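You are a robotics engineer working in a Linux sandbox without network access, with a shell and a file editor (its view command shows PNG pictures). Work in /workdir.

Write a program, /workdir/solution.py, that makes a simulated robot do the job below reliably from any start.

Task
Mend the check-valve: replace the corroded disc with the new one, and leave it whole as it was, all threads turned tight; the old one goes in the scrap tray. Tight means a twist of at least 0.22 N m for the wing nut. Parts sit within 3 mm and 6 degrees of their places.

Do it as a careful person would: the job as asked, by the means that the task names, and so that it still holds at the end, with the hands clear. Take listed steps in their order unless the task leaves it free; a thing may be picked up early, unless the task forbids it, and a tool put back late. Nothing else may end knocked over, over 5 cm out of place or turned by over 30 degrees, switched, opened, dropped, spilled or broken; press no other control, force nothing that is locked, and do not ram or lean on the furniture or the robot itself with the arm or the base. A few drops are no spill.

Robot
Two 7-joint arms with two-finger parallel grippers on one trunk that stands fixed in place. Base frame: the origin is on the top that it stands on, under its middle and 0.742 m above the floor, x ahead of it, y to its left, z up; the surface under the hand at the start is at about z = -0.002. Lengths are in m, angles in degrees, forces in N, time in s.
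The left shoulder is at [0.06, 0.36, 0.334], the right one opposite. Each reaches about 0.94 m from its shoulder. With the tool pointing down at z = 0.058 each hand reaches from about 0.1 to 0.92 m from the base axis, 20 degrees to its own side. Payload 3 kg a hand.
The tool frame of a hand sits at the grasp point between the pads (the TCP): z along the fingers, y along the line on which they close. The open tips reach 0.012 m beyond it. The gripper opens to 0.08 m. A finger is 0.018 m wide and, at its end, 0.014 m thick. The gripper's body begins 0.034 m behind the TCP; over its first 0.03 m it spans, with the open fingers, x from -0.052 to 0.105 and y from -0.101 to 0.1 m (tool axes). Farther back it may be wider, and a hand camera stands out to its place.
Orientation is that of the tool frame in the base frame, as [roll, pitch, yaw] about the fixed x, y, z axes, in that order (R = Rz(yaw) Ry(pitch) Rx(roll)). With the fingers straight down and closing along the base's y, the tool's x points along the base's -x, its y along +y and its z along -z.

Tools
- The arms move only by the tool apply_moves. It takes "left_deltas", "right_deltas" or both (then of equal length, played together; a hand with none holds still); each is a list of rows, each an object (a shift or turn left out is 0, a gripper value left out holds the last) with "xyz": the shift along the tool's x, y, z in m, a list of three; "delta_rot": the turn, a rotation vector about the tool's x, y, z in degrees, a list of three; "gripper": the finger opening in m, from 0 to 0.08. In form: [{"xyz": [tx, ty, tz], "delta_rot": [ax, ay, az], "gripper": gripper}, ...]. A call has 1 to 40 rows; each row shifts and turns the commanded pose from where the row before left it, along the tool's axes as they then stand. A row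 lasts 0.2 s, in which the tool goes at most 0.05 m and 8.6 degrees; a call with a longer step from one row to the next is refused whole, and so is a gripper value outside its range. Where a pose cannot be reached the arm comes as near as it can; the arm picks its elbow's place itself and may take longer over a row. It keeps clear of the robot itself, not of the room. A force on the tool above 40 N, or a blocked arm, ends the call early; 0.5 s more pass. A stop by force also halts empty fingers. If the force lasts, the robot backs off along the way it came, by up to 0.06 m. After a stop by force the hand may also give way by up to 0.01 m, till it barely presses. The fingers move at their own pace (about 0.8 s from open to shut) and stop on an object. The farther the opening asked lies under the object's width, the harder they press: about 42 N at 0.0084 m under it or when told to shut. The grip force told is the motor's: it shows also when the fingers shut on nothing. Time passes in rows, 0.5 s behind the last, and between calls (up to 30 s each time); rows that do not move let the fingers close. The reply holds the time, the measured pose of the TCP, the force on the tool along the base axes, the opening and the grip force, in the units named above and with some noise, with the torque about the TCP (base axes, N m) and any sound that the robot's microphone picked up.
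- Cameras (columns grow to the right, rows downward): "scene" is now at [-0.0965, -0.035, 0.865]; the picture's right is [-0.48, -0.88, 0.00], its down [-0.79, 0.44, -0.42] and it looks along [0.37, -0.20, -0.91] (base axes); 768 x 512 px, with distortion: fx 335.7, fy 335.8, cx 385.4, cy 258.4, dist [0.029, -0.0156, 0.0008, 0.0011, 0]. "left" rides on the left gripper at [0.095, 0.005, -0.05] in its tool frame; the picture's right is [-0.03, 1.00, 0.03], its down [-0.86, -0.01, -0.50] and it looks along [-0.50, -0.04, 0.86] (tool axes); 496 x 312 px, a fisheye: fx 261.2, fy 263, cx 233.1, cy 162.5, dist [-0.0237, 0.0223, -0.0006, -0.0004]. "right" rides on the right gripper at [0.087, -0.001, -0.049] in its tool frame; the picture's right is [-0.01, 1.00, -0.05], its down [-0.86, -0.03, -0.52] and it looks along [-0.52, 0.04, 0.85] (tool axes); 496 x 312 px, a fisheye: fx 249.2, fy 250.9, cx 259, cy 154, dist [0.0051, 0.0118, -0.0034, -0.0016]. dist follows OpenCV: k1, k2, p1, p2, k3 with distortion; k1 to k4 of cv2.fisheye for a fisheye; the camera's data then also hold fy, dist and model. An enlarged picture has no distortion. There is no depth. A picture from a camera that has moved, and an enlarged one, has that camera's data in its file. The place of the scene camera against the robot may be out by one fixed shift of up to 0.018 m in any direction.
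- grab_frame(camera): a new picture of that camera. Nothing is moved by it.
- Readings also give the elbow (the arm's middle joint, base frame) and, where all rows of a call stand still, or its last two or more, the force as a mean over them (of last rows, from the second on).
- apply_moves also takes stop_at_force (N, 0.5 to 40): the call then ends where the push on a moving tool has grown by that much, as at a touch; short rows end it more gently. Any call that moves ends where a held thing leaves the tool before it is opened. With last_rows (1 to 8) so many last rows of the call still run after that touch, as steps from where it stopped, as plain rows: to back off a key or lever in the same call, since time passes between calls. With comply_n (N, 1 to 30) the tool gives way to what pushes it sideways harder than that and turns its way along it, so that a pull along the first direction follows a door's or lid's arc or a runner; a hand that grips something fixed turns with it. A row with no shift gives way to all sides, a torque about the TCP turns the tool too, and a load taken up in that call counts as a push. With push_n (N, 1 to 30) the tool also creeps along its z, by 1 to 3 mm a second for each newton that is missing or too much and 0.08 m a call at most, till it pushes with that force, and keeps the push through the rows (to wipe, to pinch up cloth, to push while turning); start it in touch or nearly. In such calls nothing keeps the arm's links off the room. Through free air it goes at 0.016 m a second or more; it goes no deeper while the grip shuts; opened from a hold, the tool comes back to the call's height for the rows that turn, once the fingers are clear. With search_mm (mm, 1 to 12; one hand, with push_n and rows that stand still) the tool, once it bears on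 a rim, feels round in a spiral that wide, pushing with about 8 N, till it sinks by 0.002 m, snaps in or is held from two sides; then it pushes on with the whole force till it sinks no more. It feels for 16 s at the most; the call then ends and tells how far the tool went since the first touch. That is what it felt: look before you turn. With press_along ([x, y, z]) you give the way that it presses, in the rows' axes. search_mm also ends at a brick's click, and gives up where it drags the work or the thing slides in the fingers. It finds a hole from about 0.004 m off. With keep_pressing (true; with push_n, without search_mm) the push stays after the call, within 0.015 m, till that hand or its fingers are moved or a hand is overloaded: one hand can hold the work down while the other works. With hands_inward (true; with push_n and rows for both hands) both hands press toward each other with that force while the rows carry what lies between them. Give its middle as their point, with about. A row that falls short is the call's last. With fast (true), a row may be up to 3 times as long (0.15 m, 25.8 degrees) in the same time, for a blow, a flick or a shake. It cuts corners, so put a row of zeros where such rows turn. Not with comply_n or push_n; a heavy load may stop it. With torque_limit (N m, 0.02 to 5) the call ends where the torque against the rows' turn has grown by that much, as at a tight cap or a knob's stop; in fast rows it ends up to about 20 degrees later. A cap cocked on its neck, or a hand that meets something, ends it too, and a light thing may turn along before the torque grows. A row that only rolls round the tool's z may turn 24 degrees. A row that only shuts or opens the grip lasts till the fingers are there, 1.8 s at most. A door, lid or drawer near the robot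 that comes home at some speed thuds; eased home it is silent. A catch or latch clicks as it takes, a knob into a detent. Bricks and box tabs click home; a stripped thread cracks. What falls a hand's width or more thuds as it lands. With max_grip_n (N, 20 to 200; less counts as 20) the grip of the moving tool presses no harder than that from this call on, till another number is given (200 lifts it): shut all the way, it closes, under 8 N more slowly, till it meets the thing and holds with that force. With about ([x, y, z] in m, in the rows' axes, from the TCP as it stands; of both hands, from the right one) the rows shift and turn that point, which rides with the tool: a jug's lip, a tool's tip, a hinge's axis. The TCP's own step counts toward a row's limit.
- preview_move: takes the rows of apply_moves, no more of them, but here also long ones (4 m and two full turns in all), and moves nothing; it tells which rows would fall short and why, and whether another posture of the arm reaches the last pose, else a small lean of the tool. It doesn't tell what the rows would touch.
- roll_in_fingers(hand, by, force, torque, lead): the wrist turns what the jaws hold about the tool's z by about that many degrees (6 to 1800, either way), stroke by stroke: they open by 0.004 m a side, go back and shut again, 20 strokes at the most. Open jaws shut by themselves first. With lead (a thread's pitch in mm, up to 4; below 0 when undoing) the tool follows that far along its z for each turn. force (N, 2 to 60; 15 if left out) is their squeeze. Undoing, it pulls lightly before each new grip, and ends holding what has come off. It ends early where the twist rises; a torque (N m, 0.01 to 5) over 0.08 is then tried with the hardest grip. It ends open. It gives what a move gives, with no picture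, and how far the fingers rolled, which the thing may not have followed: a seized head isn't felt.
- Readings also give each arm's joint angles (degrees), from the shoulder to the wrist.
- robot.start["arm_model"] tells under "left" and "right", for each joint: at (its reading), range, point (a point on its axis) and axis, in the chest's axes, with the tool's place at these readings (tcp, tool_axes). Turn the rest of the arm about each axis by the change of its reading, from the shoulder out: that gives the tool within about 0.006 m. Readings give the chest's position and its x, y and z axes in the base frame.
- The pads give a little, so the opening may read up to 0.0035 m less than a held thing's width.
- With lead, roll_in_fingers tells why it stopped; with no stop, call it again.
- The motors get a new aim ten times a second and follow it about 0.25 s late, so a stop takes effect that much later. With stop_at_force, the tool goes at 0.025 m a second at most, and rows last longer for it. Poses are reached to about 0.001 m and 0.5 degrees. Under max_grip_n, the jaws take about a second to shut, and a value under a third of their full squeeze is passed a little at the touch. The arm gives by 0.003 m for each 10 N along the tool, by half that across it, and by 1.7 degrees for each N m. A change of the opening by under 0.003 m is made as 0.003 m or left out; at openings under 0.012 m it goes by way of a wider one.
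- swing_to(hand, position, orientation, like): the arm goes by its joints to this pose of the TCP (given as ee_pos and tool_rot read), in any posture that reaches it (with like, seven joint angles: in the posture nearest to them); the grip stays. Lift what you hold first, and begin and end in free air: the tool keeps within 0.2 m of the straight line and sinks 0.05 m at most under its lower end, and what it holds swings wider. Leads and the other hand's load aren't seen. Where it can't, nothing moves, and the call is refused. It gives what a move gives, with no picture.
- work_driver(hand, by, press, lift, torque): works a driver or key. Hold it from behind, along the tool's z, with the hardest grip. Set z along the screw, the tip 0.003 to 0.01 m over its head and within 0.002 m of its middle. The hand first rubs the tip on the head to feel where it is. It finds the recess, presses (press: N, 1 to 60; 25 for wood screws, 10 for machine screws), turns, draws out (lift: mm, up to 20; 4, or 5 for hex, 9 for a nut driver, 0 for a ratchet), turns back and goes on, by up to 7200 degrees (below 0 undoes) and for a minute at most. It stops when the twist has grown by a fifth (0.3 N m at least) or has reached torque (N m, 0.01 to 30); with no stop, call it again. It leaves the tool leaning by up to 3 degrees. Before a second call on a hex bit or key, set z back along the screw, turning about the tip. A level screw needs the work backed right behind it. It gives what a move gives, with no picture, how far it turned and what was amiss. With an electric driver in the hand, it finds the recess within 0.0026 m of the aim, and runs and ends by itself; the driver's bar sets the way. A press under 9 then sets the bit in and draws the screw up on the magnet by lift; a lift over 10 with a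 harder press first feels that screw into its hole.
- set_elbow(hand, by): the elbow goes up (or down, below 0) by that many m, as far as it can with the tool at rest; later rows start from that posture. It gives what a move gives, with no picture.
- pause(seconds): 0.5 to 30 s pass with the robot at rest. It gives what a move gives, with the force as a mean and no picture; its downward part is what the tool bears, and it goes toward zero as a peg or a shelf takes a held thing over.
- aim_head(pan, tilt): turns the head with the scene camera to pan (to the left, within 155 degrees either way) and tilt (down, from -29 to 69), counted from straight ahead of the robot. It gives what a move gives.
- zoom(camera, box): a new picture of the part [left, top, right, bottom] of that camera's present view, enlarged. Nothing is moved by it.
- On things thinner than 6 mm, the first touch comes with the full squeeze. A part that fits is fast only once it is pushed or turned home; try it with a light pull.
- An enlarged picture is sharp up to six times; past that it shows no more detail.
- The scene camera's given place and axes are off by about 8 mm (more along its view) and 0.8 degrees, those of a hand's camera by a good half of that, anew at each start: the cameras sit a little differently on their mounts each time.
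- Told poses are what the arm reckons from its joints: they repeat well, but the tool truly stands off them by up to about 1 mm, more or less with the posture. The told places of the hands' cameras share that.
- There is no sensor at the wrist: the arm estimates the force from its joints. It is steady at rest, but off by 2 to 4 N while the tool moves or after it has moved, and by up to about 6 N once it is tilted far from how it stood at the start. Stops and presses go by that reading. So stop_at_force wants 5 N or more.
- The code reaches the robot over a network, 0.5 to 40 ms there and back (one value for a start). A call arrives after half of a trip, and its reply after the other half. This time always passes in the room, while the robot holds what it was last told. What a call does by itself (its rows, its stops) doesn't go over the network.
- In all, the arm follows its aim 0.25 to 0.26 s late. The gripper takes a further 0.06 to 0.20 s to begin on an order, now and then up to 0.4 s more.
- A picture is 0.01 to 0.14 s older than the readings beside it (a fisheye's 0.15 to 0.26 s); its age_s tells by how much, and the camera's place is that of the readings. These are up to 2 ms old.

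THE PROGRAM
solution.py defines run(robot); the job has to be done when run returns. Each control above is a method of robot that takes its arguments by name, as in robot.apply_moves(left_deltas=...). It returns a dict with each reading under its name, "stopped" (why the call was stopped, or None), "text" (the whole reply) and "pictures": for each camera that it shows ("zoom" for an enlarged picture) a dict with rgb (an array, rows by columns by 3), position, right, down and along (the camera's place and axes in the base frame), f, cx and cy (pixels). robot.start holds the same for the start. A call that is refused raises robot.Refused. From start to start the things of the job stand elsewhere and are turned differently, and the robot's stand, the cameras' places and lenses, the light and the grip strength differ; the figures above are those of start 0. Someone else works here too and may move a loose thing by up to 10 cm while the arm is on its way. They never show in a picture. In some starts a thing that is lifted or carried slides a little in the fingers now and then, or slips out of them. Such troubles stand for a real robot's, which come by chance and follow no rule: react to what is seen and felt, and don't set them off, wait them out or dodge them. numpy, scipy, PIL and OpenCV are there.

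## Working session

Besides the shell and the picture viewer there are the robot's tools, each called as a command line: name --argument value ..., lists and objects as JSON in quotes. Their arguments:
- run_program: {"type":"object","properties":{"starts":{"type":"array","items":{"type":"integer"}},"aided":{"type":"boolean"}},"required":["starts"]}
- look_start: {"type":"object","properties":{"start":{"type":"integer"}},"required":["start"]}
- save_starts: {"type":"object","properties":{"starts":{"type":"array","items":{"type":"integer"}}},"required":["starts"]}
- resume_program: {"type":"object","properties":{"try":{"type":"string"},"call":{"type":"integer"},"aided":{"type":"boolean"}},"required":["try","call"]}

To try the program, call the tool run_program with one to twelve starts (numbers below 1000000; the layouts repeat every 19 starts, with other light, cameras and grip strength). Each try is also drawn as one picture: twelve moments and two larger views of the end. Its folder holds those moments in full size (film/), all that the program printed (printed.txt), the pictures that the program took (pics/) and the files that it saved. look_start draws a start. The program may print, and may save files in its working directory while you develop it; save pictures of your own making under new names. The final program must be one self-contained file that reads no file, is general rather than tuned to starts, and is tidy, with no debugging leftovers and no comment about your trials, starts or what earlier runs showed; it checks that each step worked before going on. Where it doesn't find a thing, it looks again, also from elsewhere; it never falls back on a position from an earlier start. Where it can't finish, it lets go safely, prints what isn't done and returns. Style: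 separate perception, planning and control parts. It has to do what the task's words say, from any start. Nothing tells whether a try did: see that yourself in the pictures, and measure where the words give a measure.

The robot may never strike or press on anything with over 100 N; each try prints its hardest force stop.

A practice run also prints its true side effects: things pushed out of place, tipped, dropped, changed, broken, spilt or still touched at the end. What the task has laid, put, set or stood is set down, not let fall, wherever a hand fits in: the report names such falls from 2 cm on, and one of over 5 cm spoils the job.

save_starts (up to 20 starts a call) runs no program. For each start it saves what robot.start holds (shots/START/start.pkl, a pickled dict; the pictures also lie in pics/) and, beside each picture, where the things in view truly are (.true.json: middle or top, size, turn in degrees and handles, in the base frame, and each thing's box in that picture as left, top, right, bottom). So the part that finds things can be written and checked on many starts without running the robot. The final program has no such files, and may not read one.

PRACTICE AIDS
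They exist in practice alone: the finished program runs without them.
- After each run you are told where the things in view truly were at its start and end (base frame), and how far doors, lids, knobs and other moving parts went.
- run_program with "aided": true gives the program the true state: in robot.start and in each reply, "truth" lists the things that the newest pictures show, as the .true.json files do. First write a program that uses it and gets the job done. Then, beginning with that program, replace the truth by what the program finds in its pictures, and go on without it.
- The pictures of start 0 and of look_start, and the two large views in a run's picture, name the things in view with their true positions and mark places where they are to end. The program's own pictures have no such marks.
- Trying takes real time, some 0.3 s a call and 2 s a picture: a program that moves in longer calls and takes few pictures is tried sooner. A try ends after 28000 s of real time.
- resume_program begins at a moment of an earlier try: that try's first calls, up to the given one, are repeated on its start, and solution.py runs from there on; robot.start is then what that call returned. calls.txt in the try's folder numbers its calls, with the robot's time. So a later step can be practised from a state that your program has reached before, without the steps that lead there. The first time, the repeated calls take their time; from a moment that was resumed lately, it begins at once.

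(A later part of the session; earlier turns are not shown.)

```bash
cd /workdir && cat src/e_planning.py
```

```text
from d_finding import *
# ---------------------------------------------------------------------------
# Planning: reach, clearance, routes, viewpoints and grasps
# ---------------------------------------------------------------------------

SHUT, AJAR, WIDE = 0.0, 0.03, 0.08
LOW, HIGH = 0.1, 0.36
BERTH, FREE_AIR, LIFT = 15 * MM, 12 * MM, 3 * MM
CAMERA_SLANT = 30
NEAR_SIGHTS = [(0.19, 30), (0.2, 0), (0.22, 45)]
FAR_SIGHTS = [(0.33, 0), (0.33, 30)]

# gap: kept by the hand's body; wary: of unknown things too; bent, stretched: shoulder to wrist; spin: kept spare
Leeway = namedtuple("Leeway", "gap wary bent stretched spin")
LEEWAYS = [Leeway(12 * MM, True, 0.23, 0.69, 30), Leeway(5 * MM, True, 0.213, 0.703, 30),
           Leeway(5 * MM, False, 0.213, 0.703, 20), Leeway(1 * MM, False, 0.18, 0.714, 12)]
# hold: the part's pose in the tool's frame
Load = namedtuple("Load", "part hold")
Grasp = namedtuple("Grasp", "tool opening")


def leeways_for(part):
    """Standing a part up takes all the lean that the hand can have near the bench."""
    return LEEWAYS if part.upright else LEEWAYS[1:]


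def down(yaw, lean=0.0):
    """Tool axes with the fingers down, x towards yaw, and the camera's side raised by lean."""
    return (turn([0, 0, yaw]) @ turn([180, 0, 0]) @ turn([0, lean, 0])).R


def line(start, goal, step=0.04):
    count = int(max(np.linalg.norm(goal.p - start.p) / step, np.linalg.norm(start.rotvec_to(goal)) / 8.4)) + 1
    return [start.towards(goal, (i + 1) / count) for i in range(count)]


def path(corners, step=0.045):
    return [pose for start, goal in zip(corners, corners[1:]) for pose in line(start, goal, step)]


def roll(start, angle, step=23.0):
    count = int(abs(angle) / step) + 1
    return [start @ turn(angle * (i + 1) / count * Z) for i in range(count)]


class Reach:
    """An arm's kinematics with its elbow up. The spin is the last joint's turn about the tool's z."""

    def __init__(self, model, chest):
        points, axes, z = chest(model["point"]), np.array(model["axis"]), np.array(model["tool_axes"][2])
        self.shoulder, elbow, wrist = points[[1, 3, 4]]
        self.upper, self.fore = np.linalg.norm(elbow - self.shoulder), np.linalg.norm(wrist - elbow)
        self.swing_sense = np.sign(axes[0][2])
        self.crook = abs(wrap(angle_between(axes[4], wrist - elbow), 180))
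        hand = chest(model["tcp"]) - wrist
        self.length, self.offset = hand @ z, np.linalg.norm(np.cross(hand, z))
        spins = np.sign(axes[6] @ z) * np.array(model["range"][6])
        self.middle_spin, self.most_spin = spins.mean(), np.ptp(spins) / 2

    def posture(self, tool):
        """The elbow, the wrist, and the way from the wrist out to the tool's axis."""
        z = tool.R[:, 2]
        forearm = unit((tool.p - self.length * z - self.shoulder) * [1, 1, 0])
        outward = unit(forearm - (forearm @ z) * z)
        for _ in range(4):
            out = unit(forearm - (forearm @ z) * z + max(0.3 - forearm @ outward, 0) * outward)
            wrist = tool.p - self.length * z - self.offset * out
            span, along = np.linalg.norm(wrist - self.shoulder), unit(wrist - self.shoulder)
            up = unit(Z - along[2] * along)
            near = np.clip((self.upper ** 2 - self.fore ** 2 + span ** 2) / (2 * span), -self.upper, self.upper)
            rise = np.sqrt(self.upper ** 2 - near ** 2)
            dip = np.arctan2(rise, span - near) + np.radians(self.crook)
            forearm = np.cos(dip) * along - np.sin(dip) * up
        return self.shoulder + near * along + rise * up, wrist, out

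    def spin(self, tool):
        """The spin, counted from the middle of its range."""
        return wrap(-heading(-self.posture(tool)[2] @ tool.R) - self.middle_spin)

    def reaches(self, tool, leeway):
        elbow, wrist, out = self.posture(tool)
        outward = unit((wrist - self.shoulder) * [1, 1, 0])
        nearest = wrist if wrist[2] > self.shoulder[2] else [*wrist[:2], self.shoulder[2]]
        return (np.linalg.norm(nearest - self.shoulder) > leeway.bent
                and np.linalg.norm(wrist - self.shoulder) < leeway.stretched
                and out @ unit(wrist - elbow) > -0.05 and abs(out @ np.cross(Z, outward)) < 0.6
                and abs(self.spin(tool)) < self.most_spin - leeway.spin)

    def span(self, tool):
        return np.linalg.norm(self.posture(tool)[1] - self.shoulder)

    def raised(self, tool, height):
        """The tool at that height, drawn in as far as the arm's length asks."""
        longest = max(self.span(tool) + 3 * MM, LEEWAYS[0].stretched)
        tool = tool.shifted((height - tool.p[2]) * Z)
        while self.span(tool) > longest:
            tool = tool.shifted(5 * MM * unit((self.shoulder - tool.p) * [1, 1, 0]))
        return tool

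    def unfolded(self, tool):
        """The tool moved out as far as the elbow's limit asks."""
        outward = unit((tool.p - self.shoulder) * [1, 1, 0])
        while self.span(tool) < LEEWAYS[1].bent:
            tool = tool.shifted(5 * MM * outward)
        return tool

    def plain(self, bearing, radius):
        """The pose high over the bench in which the arm points to the bearing without any twist."""
        return Pose(standing([*self.shoulder[:2], HIGH + 0.04], bearing)(radius * X), down(bearing + 180))

    def arc(self, start, goal):
        """Poses round the shoulder from start to goal, with the spin kept within its range."""
        spins = [self.spin(start), self.spin(goal)]
        before, after = (pose @ turn(-spin * Z) for pose, spin in zip((start, goal), spins))
        ends = np.array([[heading(pose.p - self.shoulder), flat_distance(pose.p, self.shoulder), pose.p[2], spin]
                         for pose, spin in zip((start, goal), spins)])

        def at(share):
            bearing, radius, z, spin = ends[0] + share * (ends[1] - ends[0])
            place = standing([*self.shoulder[:2], z], bearing)(radius * X)
            return Pose(place, (before.towards(after, share) @ turn(spin * Z)).R)

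        marks = [at(share) for share in np.linspace(0, 1, 5)]
        count = int(4 * max(max(np.linalg.norm(b.p - a.p) / 0.04, np.linalg.norm(a.rotvec_to(b)) / 8)
                            for a, b in zip(marks, marks[1:]))) + 1
        return [at((i + 1) / count) for i in range(count)]


class Planner:
    """Chooses poses and routes for one arm."""

    def __init__(self, world, reach):
        self.world, self.reach = world, reach
        self.own = first(t for t in world.stands if t.shape is SHOULDER and t.comes_near(reach.shoulder[None], 0))
        self.berth, self.unreached = BERTH, []

    def bulk(self, tool):
        return [Thing(PALM, tool), Thing(WRIST, Pose(self.reach.posture(tool)[1]))]

    def clear(self, things, gap, wary, without=()):
        for thing in things:
            points = thing.placed(thing.shape.points)
            low = self.world.map.clearance(points) if wary and self.world.map else thing.foot - self.world.table
            if low < gap or points[:, 0].max() > self.world.back + 1 * MM:
                return False
            if any(thing.touches(other, gap) for other in self.world.things(*without, self.own)):
                return False
        return True

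    def fits(self, tool, leeway, without=()):
        """Whether the arm reaches the pose and the hand's body has room there."""
        if leeway.wary and any(Pose([*tool.p[:2], goal.p[2]], tool.R).near(goal, 0.04, 25) for goal in self.unreached):
            return False
        return self.reach.reaches(tool, leeway) and self.clear(self.bulk(tool), leeway.gap, leeway.wary, without)

    def allows(self, tool, opening, leeway, finger_gap=0.3 * MM, without=()):
        return self.fits(tool, leeway, without) and self.clear(fingers(tool, opening), finger_gap, leeway.wary, without)

    def passes(self, tool, opening, load, gap, wary):
        things = whole_hand(tool, opening) + ([load.part.at(tool @ load.hold)] if load else [])
        return self.clear(things, gap, wary, self.world.stands + ([load.part] if load else []))

    def above(self, tool, opening, load=None):
        """The lowest pose straight above the given one that is in free air."""
        for rise in np.arange(0.025, 0.15, 0.005):
            if self.passes(tool.shifted(rise * Z), opening, load, FREE_AIR, False):
                break
        return tool.shifted(rise * Z)

    def route(self, start, goal, opening, load=None):
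        """Up, across at the lowest clear height, and down."""
        lowest = self.world.table + LOW * (flat_distance(start.p, goal.p) > 0.02)
        for height in np.arange(max(start.p[2], goal.p[2], lowest), 1.0, 0.02):
            over_start, over_goal = (self.reach.raised(pose, height) for pose in (start, goal))
            across = [over_start, *map(self.in_bounds, self.reach.arc(over_start, over_goal)[:-1]), over_goal]
            if height > HIGH or all(self.passes(tool, opening, load, 10 * MM, True) for tool in path(across, 0.015)):
                corners = [start, over_start, *across, over_goal, goal]
                corners = [start, *map(self.in_bounds, path(corners)[:-1]), goal]
                return path(corners)

    def in_bounds(self, tool):
        """The pose moved aside until hand and wrist keep off the back wall and the robot's own parts."""
        tool = self.reach.unfolded(tool.shifted(min(self.world.back - tool(PALM.corners)[:, 0].max(), 0) * X))
        for stand in self.world.stands:
            while stand is not self.own and any(thing.touches(stand, self.berth) for thing in self.bulk(tool)):
                tool = tool.shifted(5 * MM * unit((tool.p - stand.pose.p) * [1, 1, 0]))
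        return tool

    def viewpoints(self, camera, point, sights):
        """Tool poses that aim the camera at the point; a sight is a distance and a slant from straight down."""
        eye = camera.mount @ camera.error
        aims = [(down(yaw, CAMERA_SLANT - slant), eye(distance * Z))
                for distance, slant in sights for yaw in range(0, 360, 15)]
        poses = [Pose(point - axes @ aim, axes) for axes, aim in aims]
        return [tool for tool in poses if self.allows(tool, AJAR, LEEWAYS[0]._replace(gap=0.025), 0.02)]

    def lookouts(self, camera, place, radius, count):
        """Viewpoints that between them show the most of the bench within radius of the place."""
        cells = place + np.vstack([ring(share * radius, 0.01, corners=16) for share in np.linspace(0.15, 1, 6)])
        sights = []
        for point, sight in itertools.product(place + ring(radius / 2, 0, corners=4), FAR_SIGHTS):
            for tool in self.viewpoints(camera, point, [sight]):
                eye, blinds = tool @ camera.mount, self.world.things() + fingers(tool, AJAR)
                hidden = np.any([thing.hides(cells, eye.p) for thing in blinds], axis=0)
                sights.append((tool, eye.p, ~hidden & (unit(cells - eye.p) @ eye.R[:, 2] > 0.82)))
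        need = np.ones(len(cells))
        for _ in range(count):
            if sights:
                tool, eye, seen = max(sights, key=lambda sight: sight[2] @ need)
                need[seen] *= 0.1
                sights = [sight for sight in sights if np.linalg.norm(sight[1] - eye) > 0.08]
                yield tool

    def grasps(self, part):
        """Grasps that hold an upright part by its round middle, the plainest first."""
        place, outward = part.pose(part.grip), heading(part.pose.p - self.reach.shoulder)
        if part.kind is WING_NUT:
            poses = [Pose(place, down(part.pose.yaw + yaw)) for yaw in (0, 180)]
        else:
            poses = [Pose(place, down(part.pose.yaw + yaw)) for yaw in range(0, 360, 15)]
            poses += [Pose(place, down(outward + yaw + aside, lean))
                      for yaw in (0, 180) for aside in (0, -20, 20) for lean in (-12, 12, 22, 30, 36, 42)]
        poses.sort(key=lambda tool: 8 * (180 - tool.tilt) + abs(self.reach.spin(tool)))
        return [Grasp(tool, part.opening) for tool in poses if part.upright]

    def stroke(self, nut, way):
        """The grasp and the angle of a stroke that ends a quarter turn past the middle spin; way 1 tightens."""
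        grasp = min(self.grasps(nut), key=lambda grasp: abs(way * self.reach.spin(grasp.tool) + 60))
        return grasp, way * 90 - self.reach.spin(grasp.tool)

    def can_turn(self, nut, leeway):
        grasp, angle = self.stroke(nut, 1)
        return all(self.fits(tool, leeway, [nut]) for tool in roll(grasp.tool @ turn(angle * Z), -180))

    def placing(self, part, hold, opening, targets, leeway):
        """The first of the target poses to which the tool can bring the part that it holds so."""
        for target in targets:
            if self.allows(target.shifted(LIFT * Z) @ hold.inverse(), opening, leeway, without=[part]):
                return target
        return None

    def admits(self, part, grasp, leeway):
        """Whether the hand can come straight down to the grasp."""
        tool, opening = grasp
        way = (thing for rise in range(0, 70, 10) for thing in whole_hand(tool.shifted(rise * MM * Z), opening))
        return self.allows(tool, opening, leeway, without=[part]) and self.clear(way, 0, False, self.world.stands)

    def transfer(self, part, grasps, targets, leeway):
        """The first of the grasps with which the part can be both taken and brought to one of the targets."""
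        return first(grasp for grasp in grasps if self.admits(part, grasp, leeway)
                     and self.placing(part, grasp.tool.inverse() @ part.pose, grasp.opening, targets, leeway))


def between_pads(part, hold, depths=(-6 * MM, FINGER_TIP), half_width=9 * MM):
    """The middle and the width of what lies between the pads of a part so posed in the tool's frame."""
    x, y, z = part.at(hold).placed(part.shape.points).T
    y = y[(np.abs(x) < half_width) & (z > depths[0]) & (z < depths[1])]
    return ((y.min() + y.max()) / 2, np.ptp(y)) if len(y) else (0.0, 0.0)


def settled_hold(part, tool, width):
    """The part's pose in the tool's frame once the pads, now width apart, have turned and centred it."""
    holds = [tool.turned(yaw * Z).inverse() @ part.pose for yaw in sorted(range(-48, 49, 3), key=abs)]
    hold = min(holds, key=lambda hold: max(abs(between_pads(part, hold)[1] - width), 3 * MM))
    return hold.shifted(-between_pads(part, hold)[0] * Y)


def pinch(part, tool, play):
    """The grasp at about that pose with that play on each side, or None where the pads would find no hold."""
    hold = tool.inverse() @ part.pose
    middle, widest = between_pads(part, hold, (-6 * MM, FINGER_TIP + 1 * MM), 11 * MM)
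    held, inner = between_pads(part, hold)[1], between_pads(part, hold, (-6 * MM, FINGER_TIP - 4 * MM))[1]
    tool = tool @ Pose(middle * Y)
    if inner < 4 * MM or held - inner > 3 * MM or widest + 2 * play > WIDE:
        return None
    if any(finger.touches(part, 0) for finger in fingers(tool, widest + 1 * MM)):
        return None
    return Grasp(tool, max(widest + 2 * play, 13 * MM))


def righted(part, rest):
    """The part's pose with its tilt brought down to rest, standing on the origin's level."""
    axis = part.pose.R[:, 0] if part.pose.tilt > 170 else unit(np.cross(Z, part.pose.R[:, 2]))
    pose = Pose(R=part.pose.R).turned(min(rest - part.pose.tilt, 0) * axis)
    return pose.shifted(-part.at(pose).foot * Z)


def makeshift_grasps(part, rest):
    """Grasps for a part that has fallen over or is hemmed in, with which it can be set down at the tilt rest."""
    top, floor = heading(part.pose.R[:, 2 if 30 < part.pose.tilt < 150 else 0]), part.foot + 1 * MM
    barely, amply = (righted(part, share * rest) @ part.pose.inverse() for share in (1, 0.6))
    ranked = []
    leans = (-32, -27, -20, -10, 0, 15, 30, 40, 47, 54)
    for yaw, lean, bank in itertools.product(range(0, 360, 15), leans, range(-36, 37, 12)):
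        axes = down(top + yaw, lean) @ turn(bank * X).R
        tips = min(finger.foot for finger in fingers(Pose(R=axes), part.opening))
        closing = np.abs(axes[:, 1] @ part.pose.R)
        if part.kind is WING_NUT and closing[2] > 0.55:  # a finger would wedge between the wings
            continue
        skew = angle_between(closing, closing * ([1, 1, 0] if part.shape is DISC else closing == closing.max()))
        for (rank, handle), rise, play in itertools.product(enumerate(part.kind.handles), (0, 4, 10, 20), (7, 3)):
            place = part.placed(handle * MM)
            tool = Pose([*place[:2], max(place[2], floor - tips) + rise * MM], axes)
            if Thing(PALM, barely @ tool).foot > -LIFT:
                cost = 4 * skew + abs(lean) + abs(bank) + 30 * rank + 5 * rise - 4 * play
                ranked.append((cost + 30 * (Thing(PALM, amply @ tool).foot < 0), tool, play * MM))
    return filter(None, (pinch(part, tool, play) for _, tool, play in sorted(ranked, key=lambda entry: entry[0])))


def most_varied(poses, count, present):
    """That many of the poses, each as unlike those before it as can be."""
    def unlike(a, b):
        return np.linalg.norm(a.rotvec_to(b)) + 2 * abs(a.tilt - b.tilt) + 500 * abs(a.p[2] - b.p[2])

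    chosen = [present]
    for _ in range(min(count, len(poses))):
        chosen.append(max(poses, key=lambda pose: min(unlike(pose, other) for other in chosen)))
    return chosen[1:]


def with_turns(poses, step):
    """Each of the poses at every turn about the vertical, the smallest turns first."""
    return [pose.turned(yaw * Z) for pose in poses for yaw in sorted(range(-180, 180, step), key=abs)]


def seat_targets(world, part):
    if part.kind is VALVE_BONNET:
        return [part.seat]
    return with_turns([standing(part.seat.p, part.pose.yaw)], 15)


def tray_targets(world, part):
    tray = world.tray
    room = np.maximum(tray.shape.corners.max(0) - 0.046, 0)
    places = sorted(block((0, -room[0], room[0]), (0, -room[1], room[1]), [TRAY_FLOOR]), key=np.linalg.norm)
    return with_turns([standing(tray.placed(place), part.pose.yaw) for place in places], 15)


def free_spots(world, part):
    """Spots for a part that is laid aside: near by, with room all round, and handy for both arms."""
    cells = world.map.cells
    room = np.min([world.map.room] + [thing.distance(cells) for thing in world.things(part)], axis=0) - part.radius
    headroom = np.min([thing.distance(cells) for thing in world.things() if thing.radius > 0.2], axis=0)
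    spans = np.array([np.linalg.norm(cells - t.pose.p, axis=1) for t in world.stands if t.shape is ARM_BASE])
    cost = np.linalg.norm(cells - part.pose.p, axis=1) + 0.3 * (room < 0.025)
    cost += 0.2 * np.any((spans < 0.35) | (spans > 0.75), axis=0)
    cost -= 2 * (np.minimum(room, 0.07) + np.minimum(headroom, 0.18))
    spots = []
    for cell in cells[room > 8 * MM][np.argsort(cost[room > 8 * MM])]:
        if len(spots) < 25 and all(flat_distance(cell, spot) > 0.035 for spot in spots):
            spots.append(cell)
    return spots


def bench_targets(world, part, most_tilt=180):
    """Poses on free spots: upright, else so tilted that the part falls onto its foot, else on its flank or as now."""
    rests = [*np.linspace(0, part.kind.topple, 7), part.kind.flank, 180]
    rests, spots = np.unique(np.minimum(rests, min(part.pose.tilt, most_tilt))), free_spots(world, part)
    return with_turns([righted(part, rest).shifted(spot) for rest in rests for spot in spots], 45)
```

```bash
cd /workdir && cat src/b_models.py && cat src/f_control.py
```

```text
from a_geometry import *
# ---------------------------------------------------------------------------
# Models. Lengths are in mm at size 1; each origin is the middle of the foot.
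# ---------------------------------------------------------------------------

STUD_X = 56.3
DISC_SEAT, BONNET_SEAT, NUT_SEAT = 27.6, 68.4, 80.7
DISC_HEAD, THREAD_LENGTH = 16.0, 8.2
PITCH = 1.25 * MM
FINGER_TIP = 12 * MM
TRAY_HEIGHT, TRAY_FLOOR = 30 * MM, 4 * MM
LEAFLET_WIDTH = 430 * MM
LEAST_BENCH_DEPTH = 600 * MM


def lozenge(low, high):
    ends = [lathe((12.5, low), (12.5, high), x=x) for x in (-STUD_X, STUD_X)]
    return np.vstack([lathe((35, low), (35, high))] + ends)


def pipe(radius, start, end):
    return lathe((radius, start), (radius, end))[:, ::-1] + [0, 0, 33.9]


def bonnet_solids(z):
    return [lathe((23.5, z), (25, z + 6.5)), lozenge(z + 6.1, z + 12.1),
            lathe((14.5, z + 12.1), (14.5, z + 41), (11.6, z + 43.9))]


def wing(side):
    outline = [(6, 2.2), (11.7, 3.9), (17.5, 12.8), (17.5, 20.4), (14.6, 22.4), (9.7, 20.4), (5.7, 10.3)]
    return slab([(side * x, z) for x, z in outline], 2.2)


def tray_shape(length, width):
    x, y, wall, height = length / 2, width / 2, 5 * MM, (0, TRAY_HEIGHT)
    walls = [block((s * x, s * (x - wall)), (-y, y), height) for s in (-1, 1)]
    walls += [block((-x, x), (s * y, s * (y - wall)), height) for s in (-1, 1)]
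    return Shape(walls + [block((-x, x), (-y, y), (0, TRAY_FLOOR))], scale=1, spacing=8 * MM)


def leaflet_shape(width):
    """A card tent whose near foot runs along y."""
    corners = [(x, y, z) for x, z in ((0, 0), (0.1, 0.28), (0.2, 0)) for y in (-width / 2, width / 2)]
    return Shape([corners], scale=1, spacing=0.02)


BODY_SOLIDS = [block((-80.7, 80.7), (-48.6, 48.6), (0, 6.5)), lathe((34.6, 7.5), (34.6, 67.4)),
               lozenge(66.4, 73.9), pipe(17.5, -86.5, 86.5), pipe(32.7, 85.6, 94.1), pipe(32.7, -94.1, -85.6)]
BODY_SOLIDS += [lathe((3.9, 73.9), (3.9, 90.9), (2.1, 95.2), x=x, corners=16) for x in (-STUD_X, STUD_X)]
BORE = lathe((25.8, 20), (25.8, 75))
BODY = Shape(BODY_SOLIDS, [(ring(25.8, 74.4), Z), (ring(34, 74.4), Z)], [BORE], spacing=4 * MM)
CLOSED_VALVE = Shape(BODY_SOLIDS + bonnet_solids(BONNET_SEAT)[1:], spacing=4 * MM)
BONNET = Shape(bonnet_solids(0), [(ring(4.8, 12.1, x=x, corners=16), Z) for x in (-STUD_X, STUD_X)])
NUT = Shape([lathe((8.25, 0.2), (8.25, 10.3)), wing(-1), wing(1)], [(ring(4.3, 10.3, corners=20), Z)],
            spacing=1.3 * MM)
DISC = Shape([lathe((15.5, 0), (21, 13.4)), lathe((23.2, 13.2), (23.2, 18.1), (21.9, 19.8)),
              lathe((6.75, 19), (6.75, 66), (3.9, 71.8), corners=20)], spacing=2 * MM)

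FINGER = Shape([block((-9.5, 9.5), (0, 14.5), (-6, 12)),
                np.vstack([block((-9.5, 9.5), (8, 15), [-5]), block((-10.5, 10.5), (12, 27), (-20, -36))])],
               spacing=5 * MM)
PALM = Shape([np.vstack([block((-20, 20), (-101, 101), [-34]), block((-31, 31), (-103, 103), (-95, -135))]),
              block((-53, -20), (-18, 18), (-42, -85)), slab([(95, -45), (115, -71), (95, -88), (74, -61)], 16),
              slab([(28, -88), (82, -66), (88, -80), (28, -102)], 7),
              lathe((46, -100), (62, -165), (62, -295), corners=12)], spacing=12 * MM)
PALM_FRONT = Shape([block((-20, 22), (-101, 101), (-33, -60))])
WRIST = Shape([lathe((60, -75), (95, -30), (95, 75), corners=12)], spacing=30 * MM)
SHOULDER = Shape([np.vstack([lathe((70, 150), (85, 700), corners=12), ring(85, 600, x=-20, corners=12)]
                            + [lathe((72, 270), (72, 410), y=y, corners=12) for y in (-75, 75)])], spacing=40 * MM)
ARM_BASE = Shape([lathe((100, 0), (100, 150), corners=12), lathe((85, 0), (85, 700), corners=12)], spacing=40 * MM)
MAST = Shape([lathe((50, 0), (50, 900), corners=12)], spacing=40 * MM)


def fingers(tool, opening):
    return [Thing(FINGER, tool @ turn(angle * Z) @ Pose(opening / 2 * Y)) for angle in (0, 180)]


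def whole_hand(tool, opening):
    return fingers(tool, opening) + [Thing(PALM, tool)]


# grip: height of the grasp; width: the part's width there; handles: points at which it can be taken anyhow;
# topple: the most tilt from which it falls back onto its foot; flank: the least tilt at which it stays lying
Kind = namedtuple("Kind", "shape colour grip width handles topple flank")
WING_NUT = Kind(NUT, "brass", 14.0, 16.5, [15 * Z, 5 * Z], 36, 90)
VALVE_BONNET = Kind(BONNET, "red", 32.0, 29.0, [34 * Z, 9 * Z - 29 * Y, 9 * Z + 29 * Y, -5 * Z, 4 * Z], 66, 125)
NEW_DISC = Kind(DISC, "brass", 65.0, 13.5, [40 * Z, 56 * Z, 15 * Z], 36, 60)
OLD_DISC = NEW_DISC._replace(colour="green")


class Part(Thing):
    """A loose part of the valve; seat is its pose in the whole valve, and lost tells that pose is outdated."""

    def __init__(self, name, kind, valve, seat):
        self.name, self.kind, self.lost = name, kind, False
        self.seat = valve.pose @ Pose(np.array(seat) * MM * valve.size)
        self.grip = kind.grip * MM * valve.size * Z
        self.width = kind.width * MM * valve.size
        self.opening = self.width + 14 * MM
        super().__init__(kind.shape, self.seat, valve.size)

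    def found_at(self, pose):
        """Takes the pose, or its like half a turn away where that is nearer to the last known one."""
        pose = min(pose, pose @ turn(180 * Z), key=lambda like: np.linalg.norm(like.rotvec_to(self.pose)))
        self.pose, self.lost = standing(pose.p, pose.yaw) if pose.tilt < 3 else pose, False

    def thread_to(self, height, yaw):
        """Takes the pose in line with its seat, that high over it."""
        self.pose = standing(self.seat.p + max(height, 0) * Z, yaw)

    @property
    def upright(self):
        return self.pose.tilt < 6

    @property
    def over_seat(self):
        """The height over its seat, or infinity where it is not in line with it."""
        in_line = self.upright and not self.lost and flat_distance(self.pose.p, self.seat.p) < 3 * MM
        return self.pose.p[2] - self.seat.p[2] if in_line else np.inf

    @property
    def seated(self):
        return self.over_seat < 2.5 * MM

    @property
    def in_bore(self):
        return self.shape is DISC and np.linalg.norm(self.placed(DISC_HEAD * MM * Z) - self.seat.p) < 35 * MM

    @property
    def on_stud(self):
        return self.kind is WING_NUT and self.over_seat < 15 * MM


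class World:
    """What is known about the bench."""

    def __init__(self, parked_arms):
        self.valve = self.leaflet = self.tray = self.map = None
        self.parts = []
        self.stands = [Thing(MAST, Pose())] + [Thing(shape, pose) for pose in parked_arms
                                               for shape in (ARM_BASE, SHOULDER)]

    @property
    def table(self):
        return self.valve.pose.p[2] if self.valve else 0.0

    @property
    def back(self):
        """How far ahead a hand may go: a wall may stand right behind the leaflet."""
        return self.leaflet.middle[0] + 0.085 if self.leaflet else LEAST_BENCH_DEPTH

    def things(self, *without):
        known = [self.valve, self.leaflet, self.tray] + [p for p in self.parts if not p.lost] + self.stands
        return [t for t in known if t is not None and t not in without]
from e_planning import *
# ---------------------------------------------------------------------------
# Control: one arm with its hand and camera
# ---------------------------------------------------------------------------

MOST_ROWS = 40
ASIDE, DRAWN_IN = -45, 0.42
PARK_BEARING = {"left": 0, "right": -135}
PARK_RADIUS = {"left": DRAWN_IN, "right": 0.54}


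class Mishap(Exception):
    """A step went wrong; another try may mend it."""


class NoGrasp(Mishap):
    """No hand can take the part as it lies."""


class Arm:
    def __init__(self, robot, side, planner):
        self.robot, self.side, self.planner, self.reply = robot, side, planner, robot.start
        self.bias = np.zeros(3)
        self.aim = self.pose
        self.camera = Camera(robot.start["pictures"][side], self.pose)
        self.load = None

    def reading(self, name):
        return np.array(self.reply[f"{self.side}_{name}"])

    @property
    def pose(self):
        axes = Rotation.from_euler("xyz", self.reading("tool_rot"), degrees=True).as_matrix()
        return Pose(self.reading("ee_pos") + self.bias, axes)

    @property
    def eye(self):
        return self.pose @ self.camera.mount

    @property
    def width(self):
        return float(self.reading("gripper_width"))

    @property
    def grips(self):
        return self.reading("grip_force") > 5 and self.width > 2 * MM

    def play(self, steps, opening=None, **options):
        """Runs steps, each a tool pose or a finger opening, one to a row. Gives why it was stopped, or None."""
        rows = []
        for step in steps:
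            if isinstance(step, Pose):
                rows.append({"xyz": self.aim.inverse()(step.p).round(6).tolist(),
                             "delta_rot": self.aim.rotvec_to(step).round(4).tolist()})
                self.aim = step
            else:
                rows.append({"gripper": float(step)})
        if opening is not None:
            rows[0]["gripper"] = float(opening)
        for done in range(0, len(rows), MOST_ROWS):
            self.reply = self.robot.apply_moves(**{f"{self.side}_deltas": rows[done:done + MOST_ROWS]}, **options)
            if self.reply["stopped"]:
                self.aim = self.pose
                break
        self.track_load()
        return self.reply["stopped"]

    def track_load(self):
        if self.load:
            part = self.load.part
            part.pose = self.pose @ self.load.hold
            if self.width < 2 * MM:
                part.lost, self.load = True, None
                raise Mishap(f"the {part.name} left the fingers")

    def move(self, steps, opening=None, **options):
        """Like play, for steps that nothing should stop."""
        stopped = self.play(steps, opening, **options)
        if stopped:
            raise Mishap(f"the {self.side} arm was stopped: {stopped}")

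    def arrive(self, steps, opening=None):
        """Runs steps that end in free air and comes to rest there; tells whether the arm has kept up."""
        goal = steps[-1]
        self.move(steps + [goal] * 2, opening)
        if not self.pose.near(goal, 1.5 * MM, 1):
            self.aim = self.pose
        return self.pose.near(goal, 8 * MM, 4)

    def go(self, goal, opening=None):
        """Goes through free air to the goal; after a route that failed, the next gives the other arm more room."""
        self.raise_elbow()
        arrived = self.arrive(self.planner.route(self.aim, goal, max(self.width, opening or 0), self.load), opening)
        self.planner.berth = min(self.planner.berth + BERTH, 0.08) if "meet" in self.reply["text"] else BERTH
        if not arrived:
            self.planner.unreached.append(goal)
            raise Mishap(f"the {self.side} arm fell short of its goal")

    def travel(self, goal, opening=None):
        """Like go, but an empty arm whose shoulder has turned over is straightened first."""
        _, lift, twist = np.abs(self.reading("joint angles")[:3])
        if not self.load and lift > 10 and twist > 110:
            self.straighten()
        self.go(goal, opening)

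    def raise_elbow(self):
        sag = self.planner.reach.posture(self.pose)[0][2] - self.reading("elbow")[2]
        if sag > 0.03:
            self.reply = self.robot.set_elbow(hand=self.side, by=float(sag))

    def lower(self, goal, slack):
        """Goes down until something is touched, at most slack below the goal."""
        near, lowest = goal.shifted(3 * MM * Z), goal.shifted(-slack * Z)
        steps = [goal.shifted((self.aim.p[2] - goal.p[2]) * Z)]
        steps += line(steps[0], near, 3 * MM) + line(near, lowest, 1 * MM)
        while self.play(steps, stop_at_force=6) and self.pose.p[2] > near.p[2]:
            if self.pose.p[2] > steps[0].p[2] - 1 * MM:
                break
            steps = line(self.aim, lowest, 1 * MM)

    def feel_in(self):
        """Feels round with a light push until the load sinks in or is held from two sides."""
        self.play([self.aim] * 2, push_n=10, search_mm=4, press_along=(-Z @ self.aim.R).round(4).tolist())
        self.aim = self.pose

    def grasp(self):
        """Shuts the fingers gently, so that a part that sits askew can settle, and then hard."""
        self.play([SHUT, self.aim], max_grip_n=20)
        self.move([SHUT, self.aim], max_grip_n=200)

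    def tug(self):
        """Pulls lightly upward; tells whether what the fingers hold came along."""
        level = self.pose.p[2]
        self.move([self.aim.shifted((level + 4 * MM - self.aim.p[2]) * Z)])
        return self.pose.p[2] > level + 2 * MM

    def rise(self):
        """Goes straight up into free air, unless the hand is there already."""
        if not self.planner.passes(self.aim, self.width, self.load, FREE_AIR, False):
            self.arrive(line(self.aim, self.planner.above(self.aim, self.width, self.load), 10 * MM))

    def release(self):
        """Opens the fingers and takes them out of the way."""
        self.load = None
        if self.reading("grip_force") > 5:
            self.move([np.clip(self.width + 16 * MM, AJAR, WIDE), self.aim])
        self.rise()

    def swing(self, bearing, radius=DRAWN_IN):
        """Swings by its joints to the plain posture that points to the bearing."""
        reach = self.planner.reach
        self.reply = self.robot.swing_to(
            hand=self.side, position=reach.plain(bearing, radius).p.tolist(),
            orientation=[180, 0, float(wrap(bearing + 180))],
            like=[float(reach.swing_sense * bearing), -20, 0, 130, 0, 70, 0])
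        self.aim = self.pose
        if self.reply["stopped"]:
            raise Mishap(f"the {self.side} arm was stopped: {self.reply['stopped']}")

    def straighten(self):
        """Takes up a plain posture, drawn in and away from the back wall, since this swing may bulge far out."""
        self.go(self.planner.reach.plain(ASIDE, DRAWN_IN))
        self.swing(ASIDE)

    def park(self):
        self.straighten()
        self.swing(PARK_BEARING[self.side], PARK_RADIUS[self.side])
        shoulder = self.planner.own
        shoulder.pose = standing(shoulder.pose.p, self.planner.reach.swing_sense * self.reading("joint angles")[0])

    def look(self, point, radius):
        """An enlarged picture of a ball round the point."""
        box = self.camera.box_round(point, radius, self.pose)
        picture = self.robot.zoom(camera=self.side, box=box)["pictures"]["zoom"]
        view = View(picture, self.camera, fingers(self.pose, self.width) + [Thing(PALM_FRONT, self.pose)])
        view.told = view.told.shifted(self.bias)
        return view
```

```bash
cd /workdir && cat src/a_geometry.py src/c_vision.py
```

```text
"""Replaces the corroded disc of a bilge check-valve and closes the valve again."""
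import contextlib
import functools
import itertools
from collections import namedtuple

import cv2
import numpy as np
from scipy import ndimage
from scipy.spatial import ConvexHull
from scipy.spatial.transform import Rotation

MM = 0.001
X, Y, Z = np.eye(3)


# ---------------------------------------------------------------------------
# Geometry
# ---------------------------------------------------------------------------

def first(results):
    """The first of the results that is anything, or None."""
    return next(filter(None, results), None)


def unit(v):
    return v / (np.linalg.norm(v, axis=-1, keepdims=True) + 1e-12)


def wrap(angle, period=360.0):
    """The angle brought within half a period of zero."""
    return (angle + period / 2) % period - period / 2


def heading(v):
    return float(np.degrees(np.arctan2(v[1], v[0])))


def angle_between(a, b):
    return float(np.degrees(np.arccos(np.clip(unit(a) @ unit(b), -1, 1))))


def flat_distance(a, b):
    return float(np.hypot(a[0] - b[0], a[1] - b[1]))


class Pose:
    """A frame: origin p and axes R (as columns)."""

    def __init__(self, p=(0, 0, 0), R=np.eye(3)):
        self.p, self.R = np.array(p, float), np.array(R, float)

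    def __matmul__(self, other):
        return Pose(self.p + self.R @ other.p, self.R @ other.R)

    def __call__(self, points):
        return np.asarray(points, float) @ self.R.T + self.p

    def inverse(self):
        return Pose(-self.R.T @ self.p, self.R.T)

    def shifted(self, by):
        return Pose(self.p + by, self.R)

    def turned(self, rotvec):
        """Turned about its own origin by a rotation vector in outer axes, in degrees."""
        return Pose(self.p, turn(rotvec).R @ self.R)

    def rotvec_to(self, other):
        return Rotation.from_matrix(self.R.T @ other.R).as_rotvec(degrees=True)

    def near(self, other, distance, angle):
        return np.linalg.norm(self.p - other.p) < distance and np.linalg.norm(self.rotvec_to(other)) < angle

    def towards(self, other, share):
        return (self @ turn(share * self.rotvec_to(other))).shifted(share * (other.p - self.p))

    @property
    def yaw(self):
        return heading(self.R[:, 0])

    @property
    def tilt(self):
        return angle_between(self.R[:, 2], Z)


def turn(rotvec):
    return Pose(R=cv2.Rodrigues(np.radians(np.array(rotvec, float)))[0])


def standing(place, yaw):
    return Pose(place) @ turn([0, 0, yaw])


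def ring(radius, z, x=0.0, y=0.0, corners=32):
    a = np.arange(corners) * 2 * np.pi / corners
    return np.c_[x + radius * np.cos(a), y + radius * np.sin(a), np.full(corners, z)]


def lathe(*profile, **where):
    """Corner points of a convex solid of revolution, from (radius, z) pairs."""
    return np.vstack([ring(radius, z, **where) for radius, z in profile])


def block(xs, ys, zs):
    return np.array(list(itertools.product(xs, ys, zs)), float)


def slab(outline, half_width):
    """Corner points of a plate along y, from the (x, z) pairs of its outline."""
    return np.array([(x, y, z) for x, z in outline for y in (-half_width, half_width)], float)


def faces(corners):
    """The planes that bound the convex solid with these corners."""
    return np.unique(ConvexHull(corners).equations.round(7), axis=0)


def crossing(planes, points, eye):
    """How far along the sight lines from the eye to the points a convex solid begins and ends, from 0 to 1."""
    room = -(planes[:, :3] @ eye + planes[:, 3] + 0.15 * MM)
    rate = (points - eye) @ planes[:, :3].T + 1e-12
    share = room / rate
    return np.where(rate < 0, share, 0).max(1, initial=0), np.where(rate > 0, share, 1).min(1, initial=1)


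class Shape:
    """A union of convex solids, with points along the edges that a picture may show.

    marks are closed lines drawn on faces, given as (points, normal of the face).
    hollows are convex holes that can be looked into, though they are too narrow for a hand.
    """

    def __init__(self, solids, marks=(), hollows=(), scale=MM, spacing=2.5 * MM):
        self.solids = [np.asarray(s) * scale for s in solids]
        self.corners = np.vstack(self.solids)
        self.middle = (self.corners.min(0) + self.corners.max(0)) / 2
        self.radius = np.linalg.norm(self.corners - self.middle, axis=1).max()
        hulls = [ConvexHull(s) for s in self.solids]
        self.volume = sum(h.volume for h in hulls)
        self.planes, self.hollows = [faces(s) for s in self.solids], [faces(h * scale) for h in hollows]
        edges = []
        for hull in hulls:
            normals = hull.equations[:, :3]
            for i, k in itertools.product(range(len(normals)), range(3)):
                j = hull.neighbors[i, k]
                if j > i and normals[i] @ normals[j] < 0.9999:
                    edges.append((*hull.points[np.delete(hull.simplices[i], k)], normals[i], normals[j]))
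        solid_edges = len(edges)
        for loop, normal in marks:
            edges += [(a * scale, b * scale, normal, normal) for a, b in zip(loop, np.roll(loop, 1, 0))]
        a, b, left, right = (np.array(e) for e in zip(*edges))
        counts = np.maximum(1, np.round(np.linalg.norm(b - a, axis=1) / spacing)).astype(int)
        edge = np.repeat(np.arange(len(a)), counts)
        share = np.concatenate([(np.arange(n) + 0.5) / n for n in counts])
        points = a[edge] + share[:, None] * (b - a)[edge]
        outer = self.distance(points) > -0.1 * MM
        edge, self.points = edge[outer], points[outer]
        self.tangents, self.left, self.right = unit(b - a)[edge], left[edge], right[edge]
        self.lengths = (np.linalg.norm(b - a, axis=1) / counts)[edge]
        self.sharp = (np.sum(self.left * self.right, 1) < 0.85) | (edge >= solid_edges)

    def distance(self, points):
        """A lower bound of the points' distance from the shape; negative inside."""
        return np.min([(points @ p[:, :3].T + p[:, 3]).max(1) for p in self.planes], axis=0)

    def hides(self, points, eye):
        """Which of the points the shape hides from the eye."""
        for planes in self.hollows:
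            begin, end = crossing(planes, points, eye)
            points = eye + (points - eye) * np.where((begin < 1) & (end == 1), begin, 1)[:, None]
        return np.any([np.less(*crossing(planes, points, eye)) for planes in self.planes], axis=0)

    def edges_seen_from(self, eye):
        """Indices of the visible edge points, and which of them lie on an outline."""
        left, right = (np.sum(normals * (eye - self.points), 1) > 0 for normals in (self.left, self.right))
        seen = np.flatnonzero((left != right) | (left & self.sharp))
        seen = seen[~self.hides(self.points[seen], eye)]
        return seen, (left != right)[seen]


class Thing:
    """A shape at a place in the base frame, enlarged by size."""

    def __init__(self, shape, pose, size=1.0):
        self.shape, self.pose, self.size = shape, pose, size

    def at(self, pose):
        return Thing(self.shape, pose, self.size)

    def placed(self, points):
        return self.pose(np.asarray(points) * self.size)

    def local(self, points):
        return (np.asarray(points) - self.pose.p) @ self.pose.R / self.size

    @property
    def middle(self):
        return self.placed(self.shape.middle)

    @property
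    def radius(self):
        return self.shape.radius * self.size

    @property
    def foot(self):
        return self.placed(self.shape.corners)[:, 2].min()

    def distance(self, points):
        return self.shape.distance(self.local(np.atleast_2d(points))) * self.size

    def hides(self, points, eye):
        near = np.linalg.norm(np.cross(unit(points - eye), self.middle - eye), axis=1) < self.radius
        if near.any():
            near[near] = self.shape.hides(self.local(points[near]), self.local(eye))
        return near

    def comes_near(self, points, margin):
        points = points[np.linalg.norm(points - self.middle, axis=1) < self.radius + margin]
        return len(points) > 0 and self.distance(points).min() < margin

    def touches(self, other, margin):
        if np.linalg.norm(self.middle - other.middle) > self.radius + other.radius + margin:
            return False
        return (other.comes_near(self.placed(self.shape.points), margin)
                or self.comes_near(other.placed(other.shape.points), margin))
from b_models import *
# ---------------------------------------------------------------------------
# Perception: pictures, and shapes fitted to their edges
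# ---------------------------------------------------------------------------

CONTRAST_AXES = np.array([[0.33, 0.33, 0.33], [1, -1, 0], [0.35, 0.35, -0.7]], np.float32)


def told_pose(picture):
    axes = np.stack([picture["right"], picture["down"], picture["along"]], 1)
    return Pose(picture["position"], Rotation.from_matrix(axes).as_matrix())


class Camera:
    """A camera's lens, its seat on the tool, and how far it truly stands off its told pose."""

    def __init__(self, picture, tool=Pose()):
        self.mount = tool.inverse() @ told_pose(picture)
        self.error = Pose()
        self.calibrated, self.bench_tone = False, None
        self.f, self.centre = picture["f"], np.array([picture["cx"], picture["cy"]])
        self.fisheye = picture.get("model") == "fisheye"
        self.size = np.array(picture["rgb"].shape[1::-1])

    def box_round(self, point, radius, tool=Pose()):
        """The part of the camera's view that holds a ball round the point."""
        v = (tool @ self.mount @ self.error).inverse()(point)
        off_axis = min(np.arctan2(np.hypot(v[0], v[1]), v[2]), 1.2)
        middle = self.centre + self.f * unit(v[:2]) * (off_axis if self.fisheye else np.tan(off_axis))
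        half = np.clip(self.f * np.arctan(radius / np.linalg.norm(v)), 42, 195)
        middle = np.clip(middle, 10, self.size - 10)
        return [int(c) for c in (*np.maximum(middle - half, 0), *np.minimum(middle + half, self.size))]


def gradients(rgb, blur):
    channels = np.log(cv2.GaussianBlur(rgb.astype(np.float32), (0, 0), blur) + 15) @ CONTRAST_AXES.T
    return cv2.Sobel(channels, -1, 1, 0) / 8, cv2.Sobel(channels, -1, 0, 1) / 8


def edge_strength(gx, gy, nx, ny):
    """How much more the colour changes across an edge with this normal than along it."""
    across, along = gx * nx + gy * ny, gx * ny - gy * nx
    return np.maximum(np.linalg.norm(across, axis=-1) - 1.5 * np.linalg.norm(along, axis=-1), 0)


def belief(strength, half=0.025):
    return strength ** 2 / (strength ** 2 + half ** 2)


class View:
    """An enlarged (undistorted) picture; the parts of the camera's own hand stand in its way."""

    def __init__(self, picture, camera, hand=()):
        self.rgb, self.camera, self.hand = np.ascontiguousarray(picture["rgb"]), camera, list(hand)
        self.told = told_pose(picture)
        self.f, self.centre = picture["f"], np.array([picture["cx"], picture["cy"]])
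        self.size = np.array(self.rgb.shape[1::-1])
        self.gradients = gradients(self.rgb, 1.1)

    @property
    def pose(self):
        return self.told @ self.camera.error

    def project(self, points):
        v = self.pose.inverse()(points)
        return v[..., :2] / np.maximum(v[..., 2:], 1e-3) * self.f + self.centre

    def ray(self, pixels):
        v = (np.asarray(pixels, float) - self.centre) / self.f
        return unit(np.concatenate([v, np.ones_like(v[..., :1])], -1) @ self.pose.R.T)

    def on_level(self, pixels, z):
        ray = self.ray(pixels)
        return self.pose.p + ray * (z - self.pose.p[2]) / np.minimum(ray[..., 2:], -0.05)

    def pixel_size(self, points):
        return np.maximum(self.pose.inverse()(points)[..., 2], 0.02) / self.f

    def shows(self, points, others=()):
        pixels = self.project(points)
        shown = np.all((pixels > 3) & (pixels < self.size - 4), axis=1)
        for other in (*self.hand, *others):
            shown &= ~other.hides(points, self.pose.p)
        return shown

    def sample(self, image, points):
        pixels = np.clip(self.project(points).round(), 0, self.size - 1).astype(int)
        return image[pixels[..., 1], pixels[..., 0]]

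    def silhouette(self, things):
        mask = np.zeros(self.rgb.shape[:2], np.uint8)
        for thing in things:
            for solid in thing.shape.solids:
                pixels = np.clip(self.project(thing.placed(solid)), -9999, 9999).round().astype(np.int32)
                cv2.fillConvexPoly(mask, cv2.convexHull(pixels), 1)
        return mask > 0

    def hand_mask(self):
        return grown(self.silhouette(self.hand), 0.03 * self.f)

    def colours(self):
        """Masks of the colours that tell the things apart, judged against the green of the bench."""
        red, green, blue = cv2.split(np.log(cv2.GaussianBlur(self.rgb.astype(np.float32), (0, 0), 1.2) + 4))
        tones = np.dstack([red - green, green - blue, green])
        if self.camera.bench_tone is None:
            ahead = block(np.arange(0.1, 0.5, 0.01), np.arange(-0.45, 0.45, 0.01), [0])
            samples = self.sample(tones, ahead[self.shows(ahead)])
            self.camera.bench_tone = np.median(samples[samples[:, 0] <= np.median(samples[:, 0])], axis=0)
        redder, yellower, brighter = np.moveaxis(tones - self.camera.bench_tone, 2, 0)
        below_orange = (yellower < 0.85 * redder - 0.3) | (redder > 1)
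        return {"red": below_orange & (redder > 0.4),
                "brass": ~below_orange & (redder > 0) & (yellower > 0.1) & (redder + yellower > 0.35),
                "yellow": ~below_orange & (redder > 0.2) & (yellower > 0.45),
                "green": redder < -0.1,
                "white": (redder - yellower > 0.12) & (redder < 0.45) & (brighter > 0.1),
                "bench": (np.abs(redder) < 0.12) & (np.abs(redder - yellower) < 0.16) & (np.abs(brighter) < 0.9)}


class Edges:
    """A thing's visible edge points, each matched to the nearest clear edge of a picture."""

    def __init__(self, view, thing, others, reach):
        seen, _ = thing.shape.edges_seen_from(thing.local(view.pose.p))
        shown = view.shows(thing.placed(thing.shape.points[seen]), others)
        seen = seen[shown]
        self.view, self.points = view, thing.shape.points[seen]
        self.planes, self.weights, self.support, self.extent = np.zeros((0, 3)), np.zeros(0), 0.0, 0.0
        if len(seen) == 0:
            return
        points = thing.placed(self.points)
        pixels, size = view.project(points), view.pixel_size(points)
        along = view.project(points + 0.1 * MM * thing.shape.tangents[seen] @ thing.pose.R.T) - pixels
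        lengths = np.linalg.norm(along, axis=1) * size / (0.1 * MM)
        across = unit(along)[:, ::-1] * [1, -1]
        width = np.maximum(reach / size, 1.0)
        count = int(np.clip(2.5 * np.median(width), 3, 40))
        steps = np.arange(-count, count + 1)
        probes = (pixels[:, None] + across[:, None] * steps[:, None]).astype(np.float32)
        gx, gy = (cv2.remap(g, probes, None, cv2.INTER_LINEAR) for g in view.gradients)
        strength = edge_strength(gx, gy, across[:, None, :1], across[:, None, 1:])
        before, here, after = strength[:, :-2], strength[:, 1:-1], strength[:, 2:]
        peaks = belief(here) * ((here > before) & (here >= after))
        merit = peaks * np.exp(-0.5 * (steps[1:-1] / width[:, None]) ** 2)
        best = np.arange(len(seen)), merit.argmax(1)
        fine = 0.5 * (before - after)[best] / np.minimum((before + after - 2 * here)[best], -1e-9)
        found = pixels + across * (steps[1:-1][best[1]] + np.clip(fine, -0.5, 0.5))[:, None]
        self.planes = unit(np.c_[across * view.f, np.sum(across * (view.centre - found), 1)])
        self.weights = peaks[best] * lengths
        self.support = float(merit[best] @ lengths)
        self.extent = float(max(lengths.sum(), 0.25 * len(shown)))


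def support(views, thing, others=(), reach=0.5 * MM):
    """The share of the thing's edges that the pictures bear out."""
    edges = [Edges(view, thing, others, reach) for view in views]
    return sum(e.support for e in edges) / (sum(e.extent for e in edges) + 1e-9)


def adjust(thing, edges, freedom, reach, axes=np.eye(3)):
    """Moves the thing a step towards the matched edges.

    freedom holds the spreads of its shift (m) and turn (degrees) in the given axes and,
    optionally, of its size and of the shift and turn of the camera, which is corrected in place.
    """
    spread = np.zeros(13)
    spread[:len(freedom)] = freedom
    rows, misses = [], []
    for e in edges:
        eye, points = e.view.pose, thing.placed(e.points)
        normals, arms, rays = e.planes @ eye.R.T, points - thing.pose.p, points - eye.p
        misses.append(np.sum(normals * rays, 1))
        rows.append(np.c_[normals @ axes, np.radians(np.cross(arms, normals)) @ axes, np.sum(normals * arms, 1),
                          -e.planes, -np.radians(np.cross(rays, normals)) @ eye.R])
    rows, misses = np.vstack(rows) * spread, np.concatenate(misses)
    trust, step = np.concatenate([e.weights for e in edges]) / MM ** 2, np.zeros(13)
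    for _ in range(6):
        weights = trust / (1 + ((misses + rows @ step) / (0.6 * reach)) ** 2)
        step = -np.linalg.solve(rows.T @ (rows * weights[:, None]) + np.eye(13), rows.T @ (weights * misses))
    step *= spread
    camera = edges[0].view.camera
    camera.error = camera.error @ Pose(step[7:10]) @ turn(step[10:])
    pose = thing.pose.shifted(axes @ step[:3]).turned(axes @ step[3:6])
    return Thing(thing.shape, pose, thing.size * (1 + step[6]))


def fit(views, thing, others, freedom, reach=2 * MM, axes=np.eye(3)):
    """The thing drawn onto the pictures' edges from about reach away."""
    for r in np.geomspace(reach, 0.4 * MM, 7):
        thing = adjust(thing, [Edges(view, thing, others, r) for view in views], freedom, r, axes)
    return thing


def best_fit(views, guesses, others, freedom, reach=2 * MM, axes=np.eye(3)):
    """The best of the fits that start from the guesses, and its support."""
    fits = [fit(views, guess, others, freedom, reach, axes) for guess in guesses]
    return max(((f, support(views, f, others)) for f in fits), key=lambda pair: pair[1], default=(None, 0.0))


def sweep(view, guesses, colour, others, span, keep):
    """Slides each guess level over the picture, up to span away; gives the best placed ones first."""
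    middle = guesses[0].middle
    cell = max(guesses[0].radius / 45, 0.55 * MM, float(view.pixel_size(middle)))
    shrink = float(view.pixel_size(middle)) / cell
    gx, gy = gradients(cv2.resize(view.rgb, None, fx=shrink, fy=shrink, interpolation=cv2.INTER_AREA), 0.7)
    maps = [belief(edge_strength(gx, gy, np.cos(a), np.sin(a)), 0.04) for a in np.arange(12) * np.pi / 12]
    maps = [cv2.GaussianBlur(cv2.dilate(m.astype(np.float32), np.ones((2, 2))), (0, 0), 1.0) for m in maps]
    maps.append(cv2.resize(view.colours[colour].astype(np.float32), maps[0].shape[::-1],
                           interpolation=cv2.INTER_AREA))
    pad = int(span / cell) + 1
    windows = np.lib.stride_tricks.sliding_window_view(
        np.pad(maps, ((0, 0), (pad, pad + 1), (pad, pad + 1))), (2 * pad + 1, 2 * pad + 1), axis=(1, 2))
    ranked = []
    for guess in guesses:
        seen, _ = guess.shape.edges_seen_from(guess.local(view.pose.p))
        seen = seen[::len(seen) // 150 + 1]
        shown = seen[view.shows(guess.placed(guess.shape.points[seen]), others)]
        if len(shown) < 0.25 * len(seen):
            continue
        points = guess.placed(guess.shape.points[shown])
        pixels = view.project(points)
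        along = view.project(points + 0.1 * MM * guess.shape.tangents[shown] @ guess.pose.R.T) - pixels
        normal = np.round(np.arctan2(-along[:, 0], along[:, 1]) * 12 / np.pi).astype(int) % 12
        columns, rows = (pixels * shrink).astype(int).T
        lengths = np.linalg.norm(along, axis=1)
        merit = np.tensordot(lengths / lengths.sum(), windows[normal, rows, columns], 1)
        merit += 0.4 * windows[-1, rows, columns].mean(0)
        shift = (np.array(np.unravel_index(merit.argmax(), merit.shape))[::-1] - pad) / shrink
        place = view.on_level(view.project(guess.middle) + shift, guess.middle[2])
        ranked.append((merit.max(), guess.at(guess.pose.shifted(place - guess.middle))))
    return [guess for _, guess in sorted(ranked, key=lambda pair: -pair[0])[:keep]]


def grown(mask, pixels):
    """The mask widened, or narrowed where pixels is below zero."""
    disk = cv2.getStructuringElement(cv2.MORPH_ELLIPSE, (2 * int(abs(pixels)) + 1,) * 2)
    return (cv2.dilate if pixels > 0 else cv2.erode)(mask.astype(np.uint8), disk) > 0


def patches(view, mask, z, least, most):
    """Connected patches of the mask with an area (m^2, at height z) in the range: (mask, middle), largest first."""
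    _, labels, stats, centres = cv2.connectedComponentsWithStats(mask.astype(np.uint8))
    middles = view.on_level(centres, z)
    areas = stats[:, cv2.CC_STAT_AREA] * view.pixel_size(middles) ** 2
    return [(labels == i, middles[i]) for i in np.argsort(-areas) if i > 0 and least < areas[i] < most]
```

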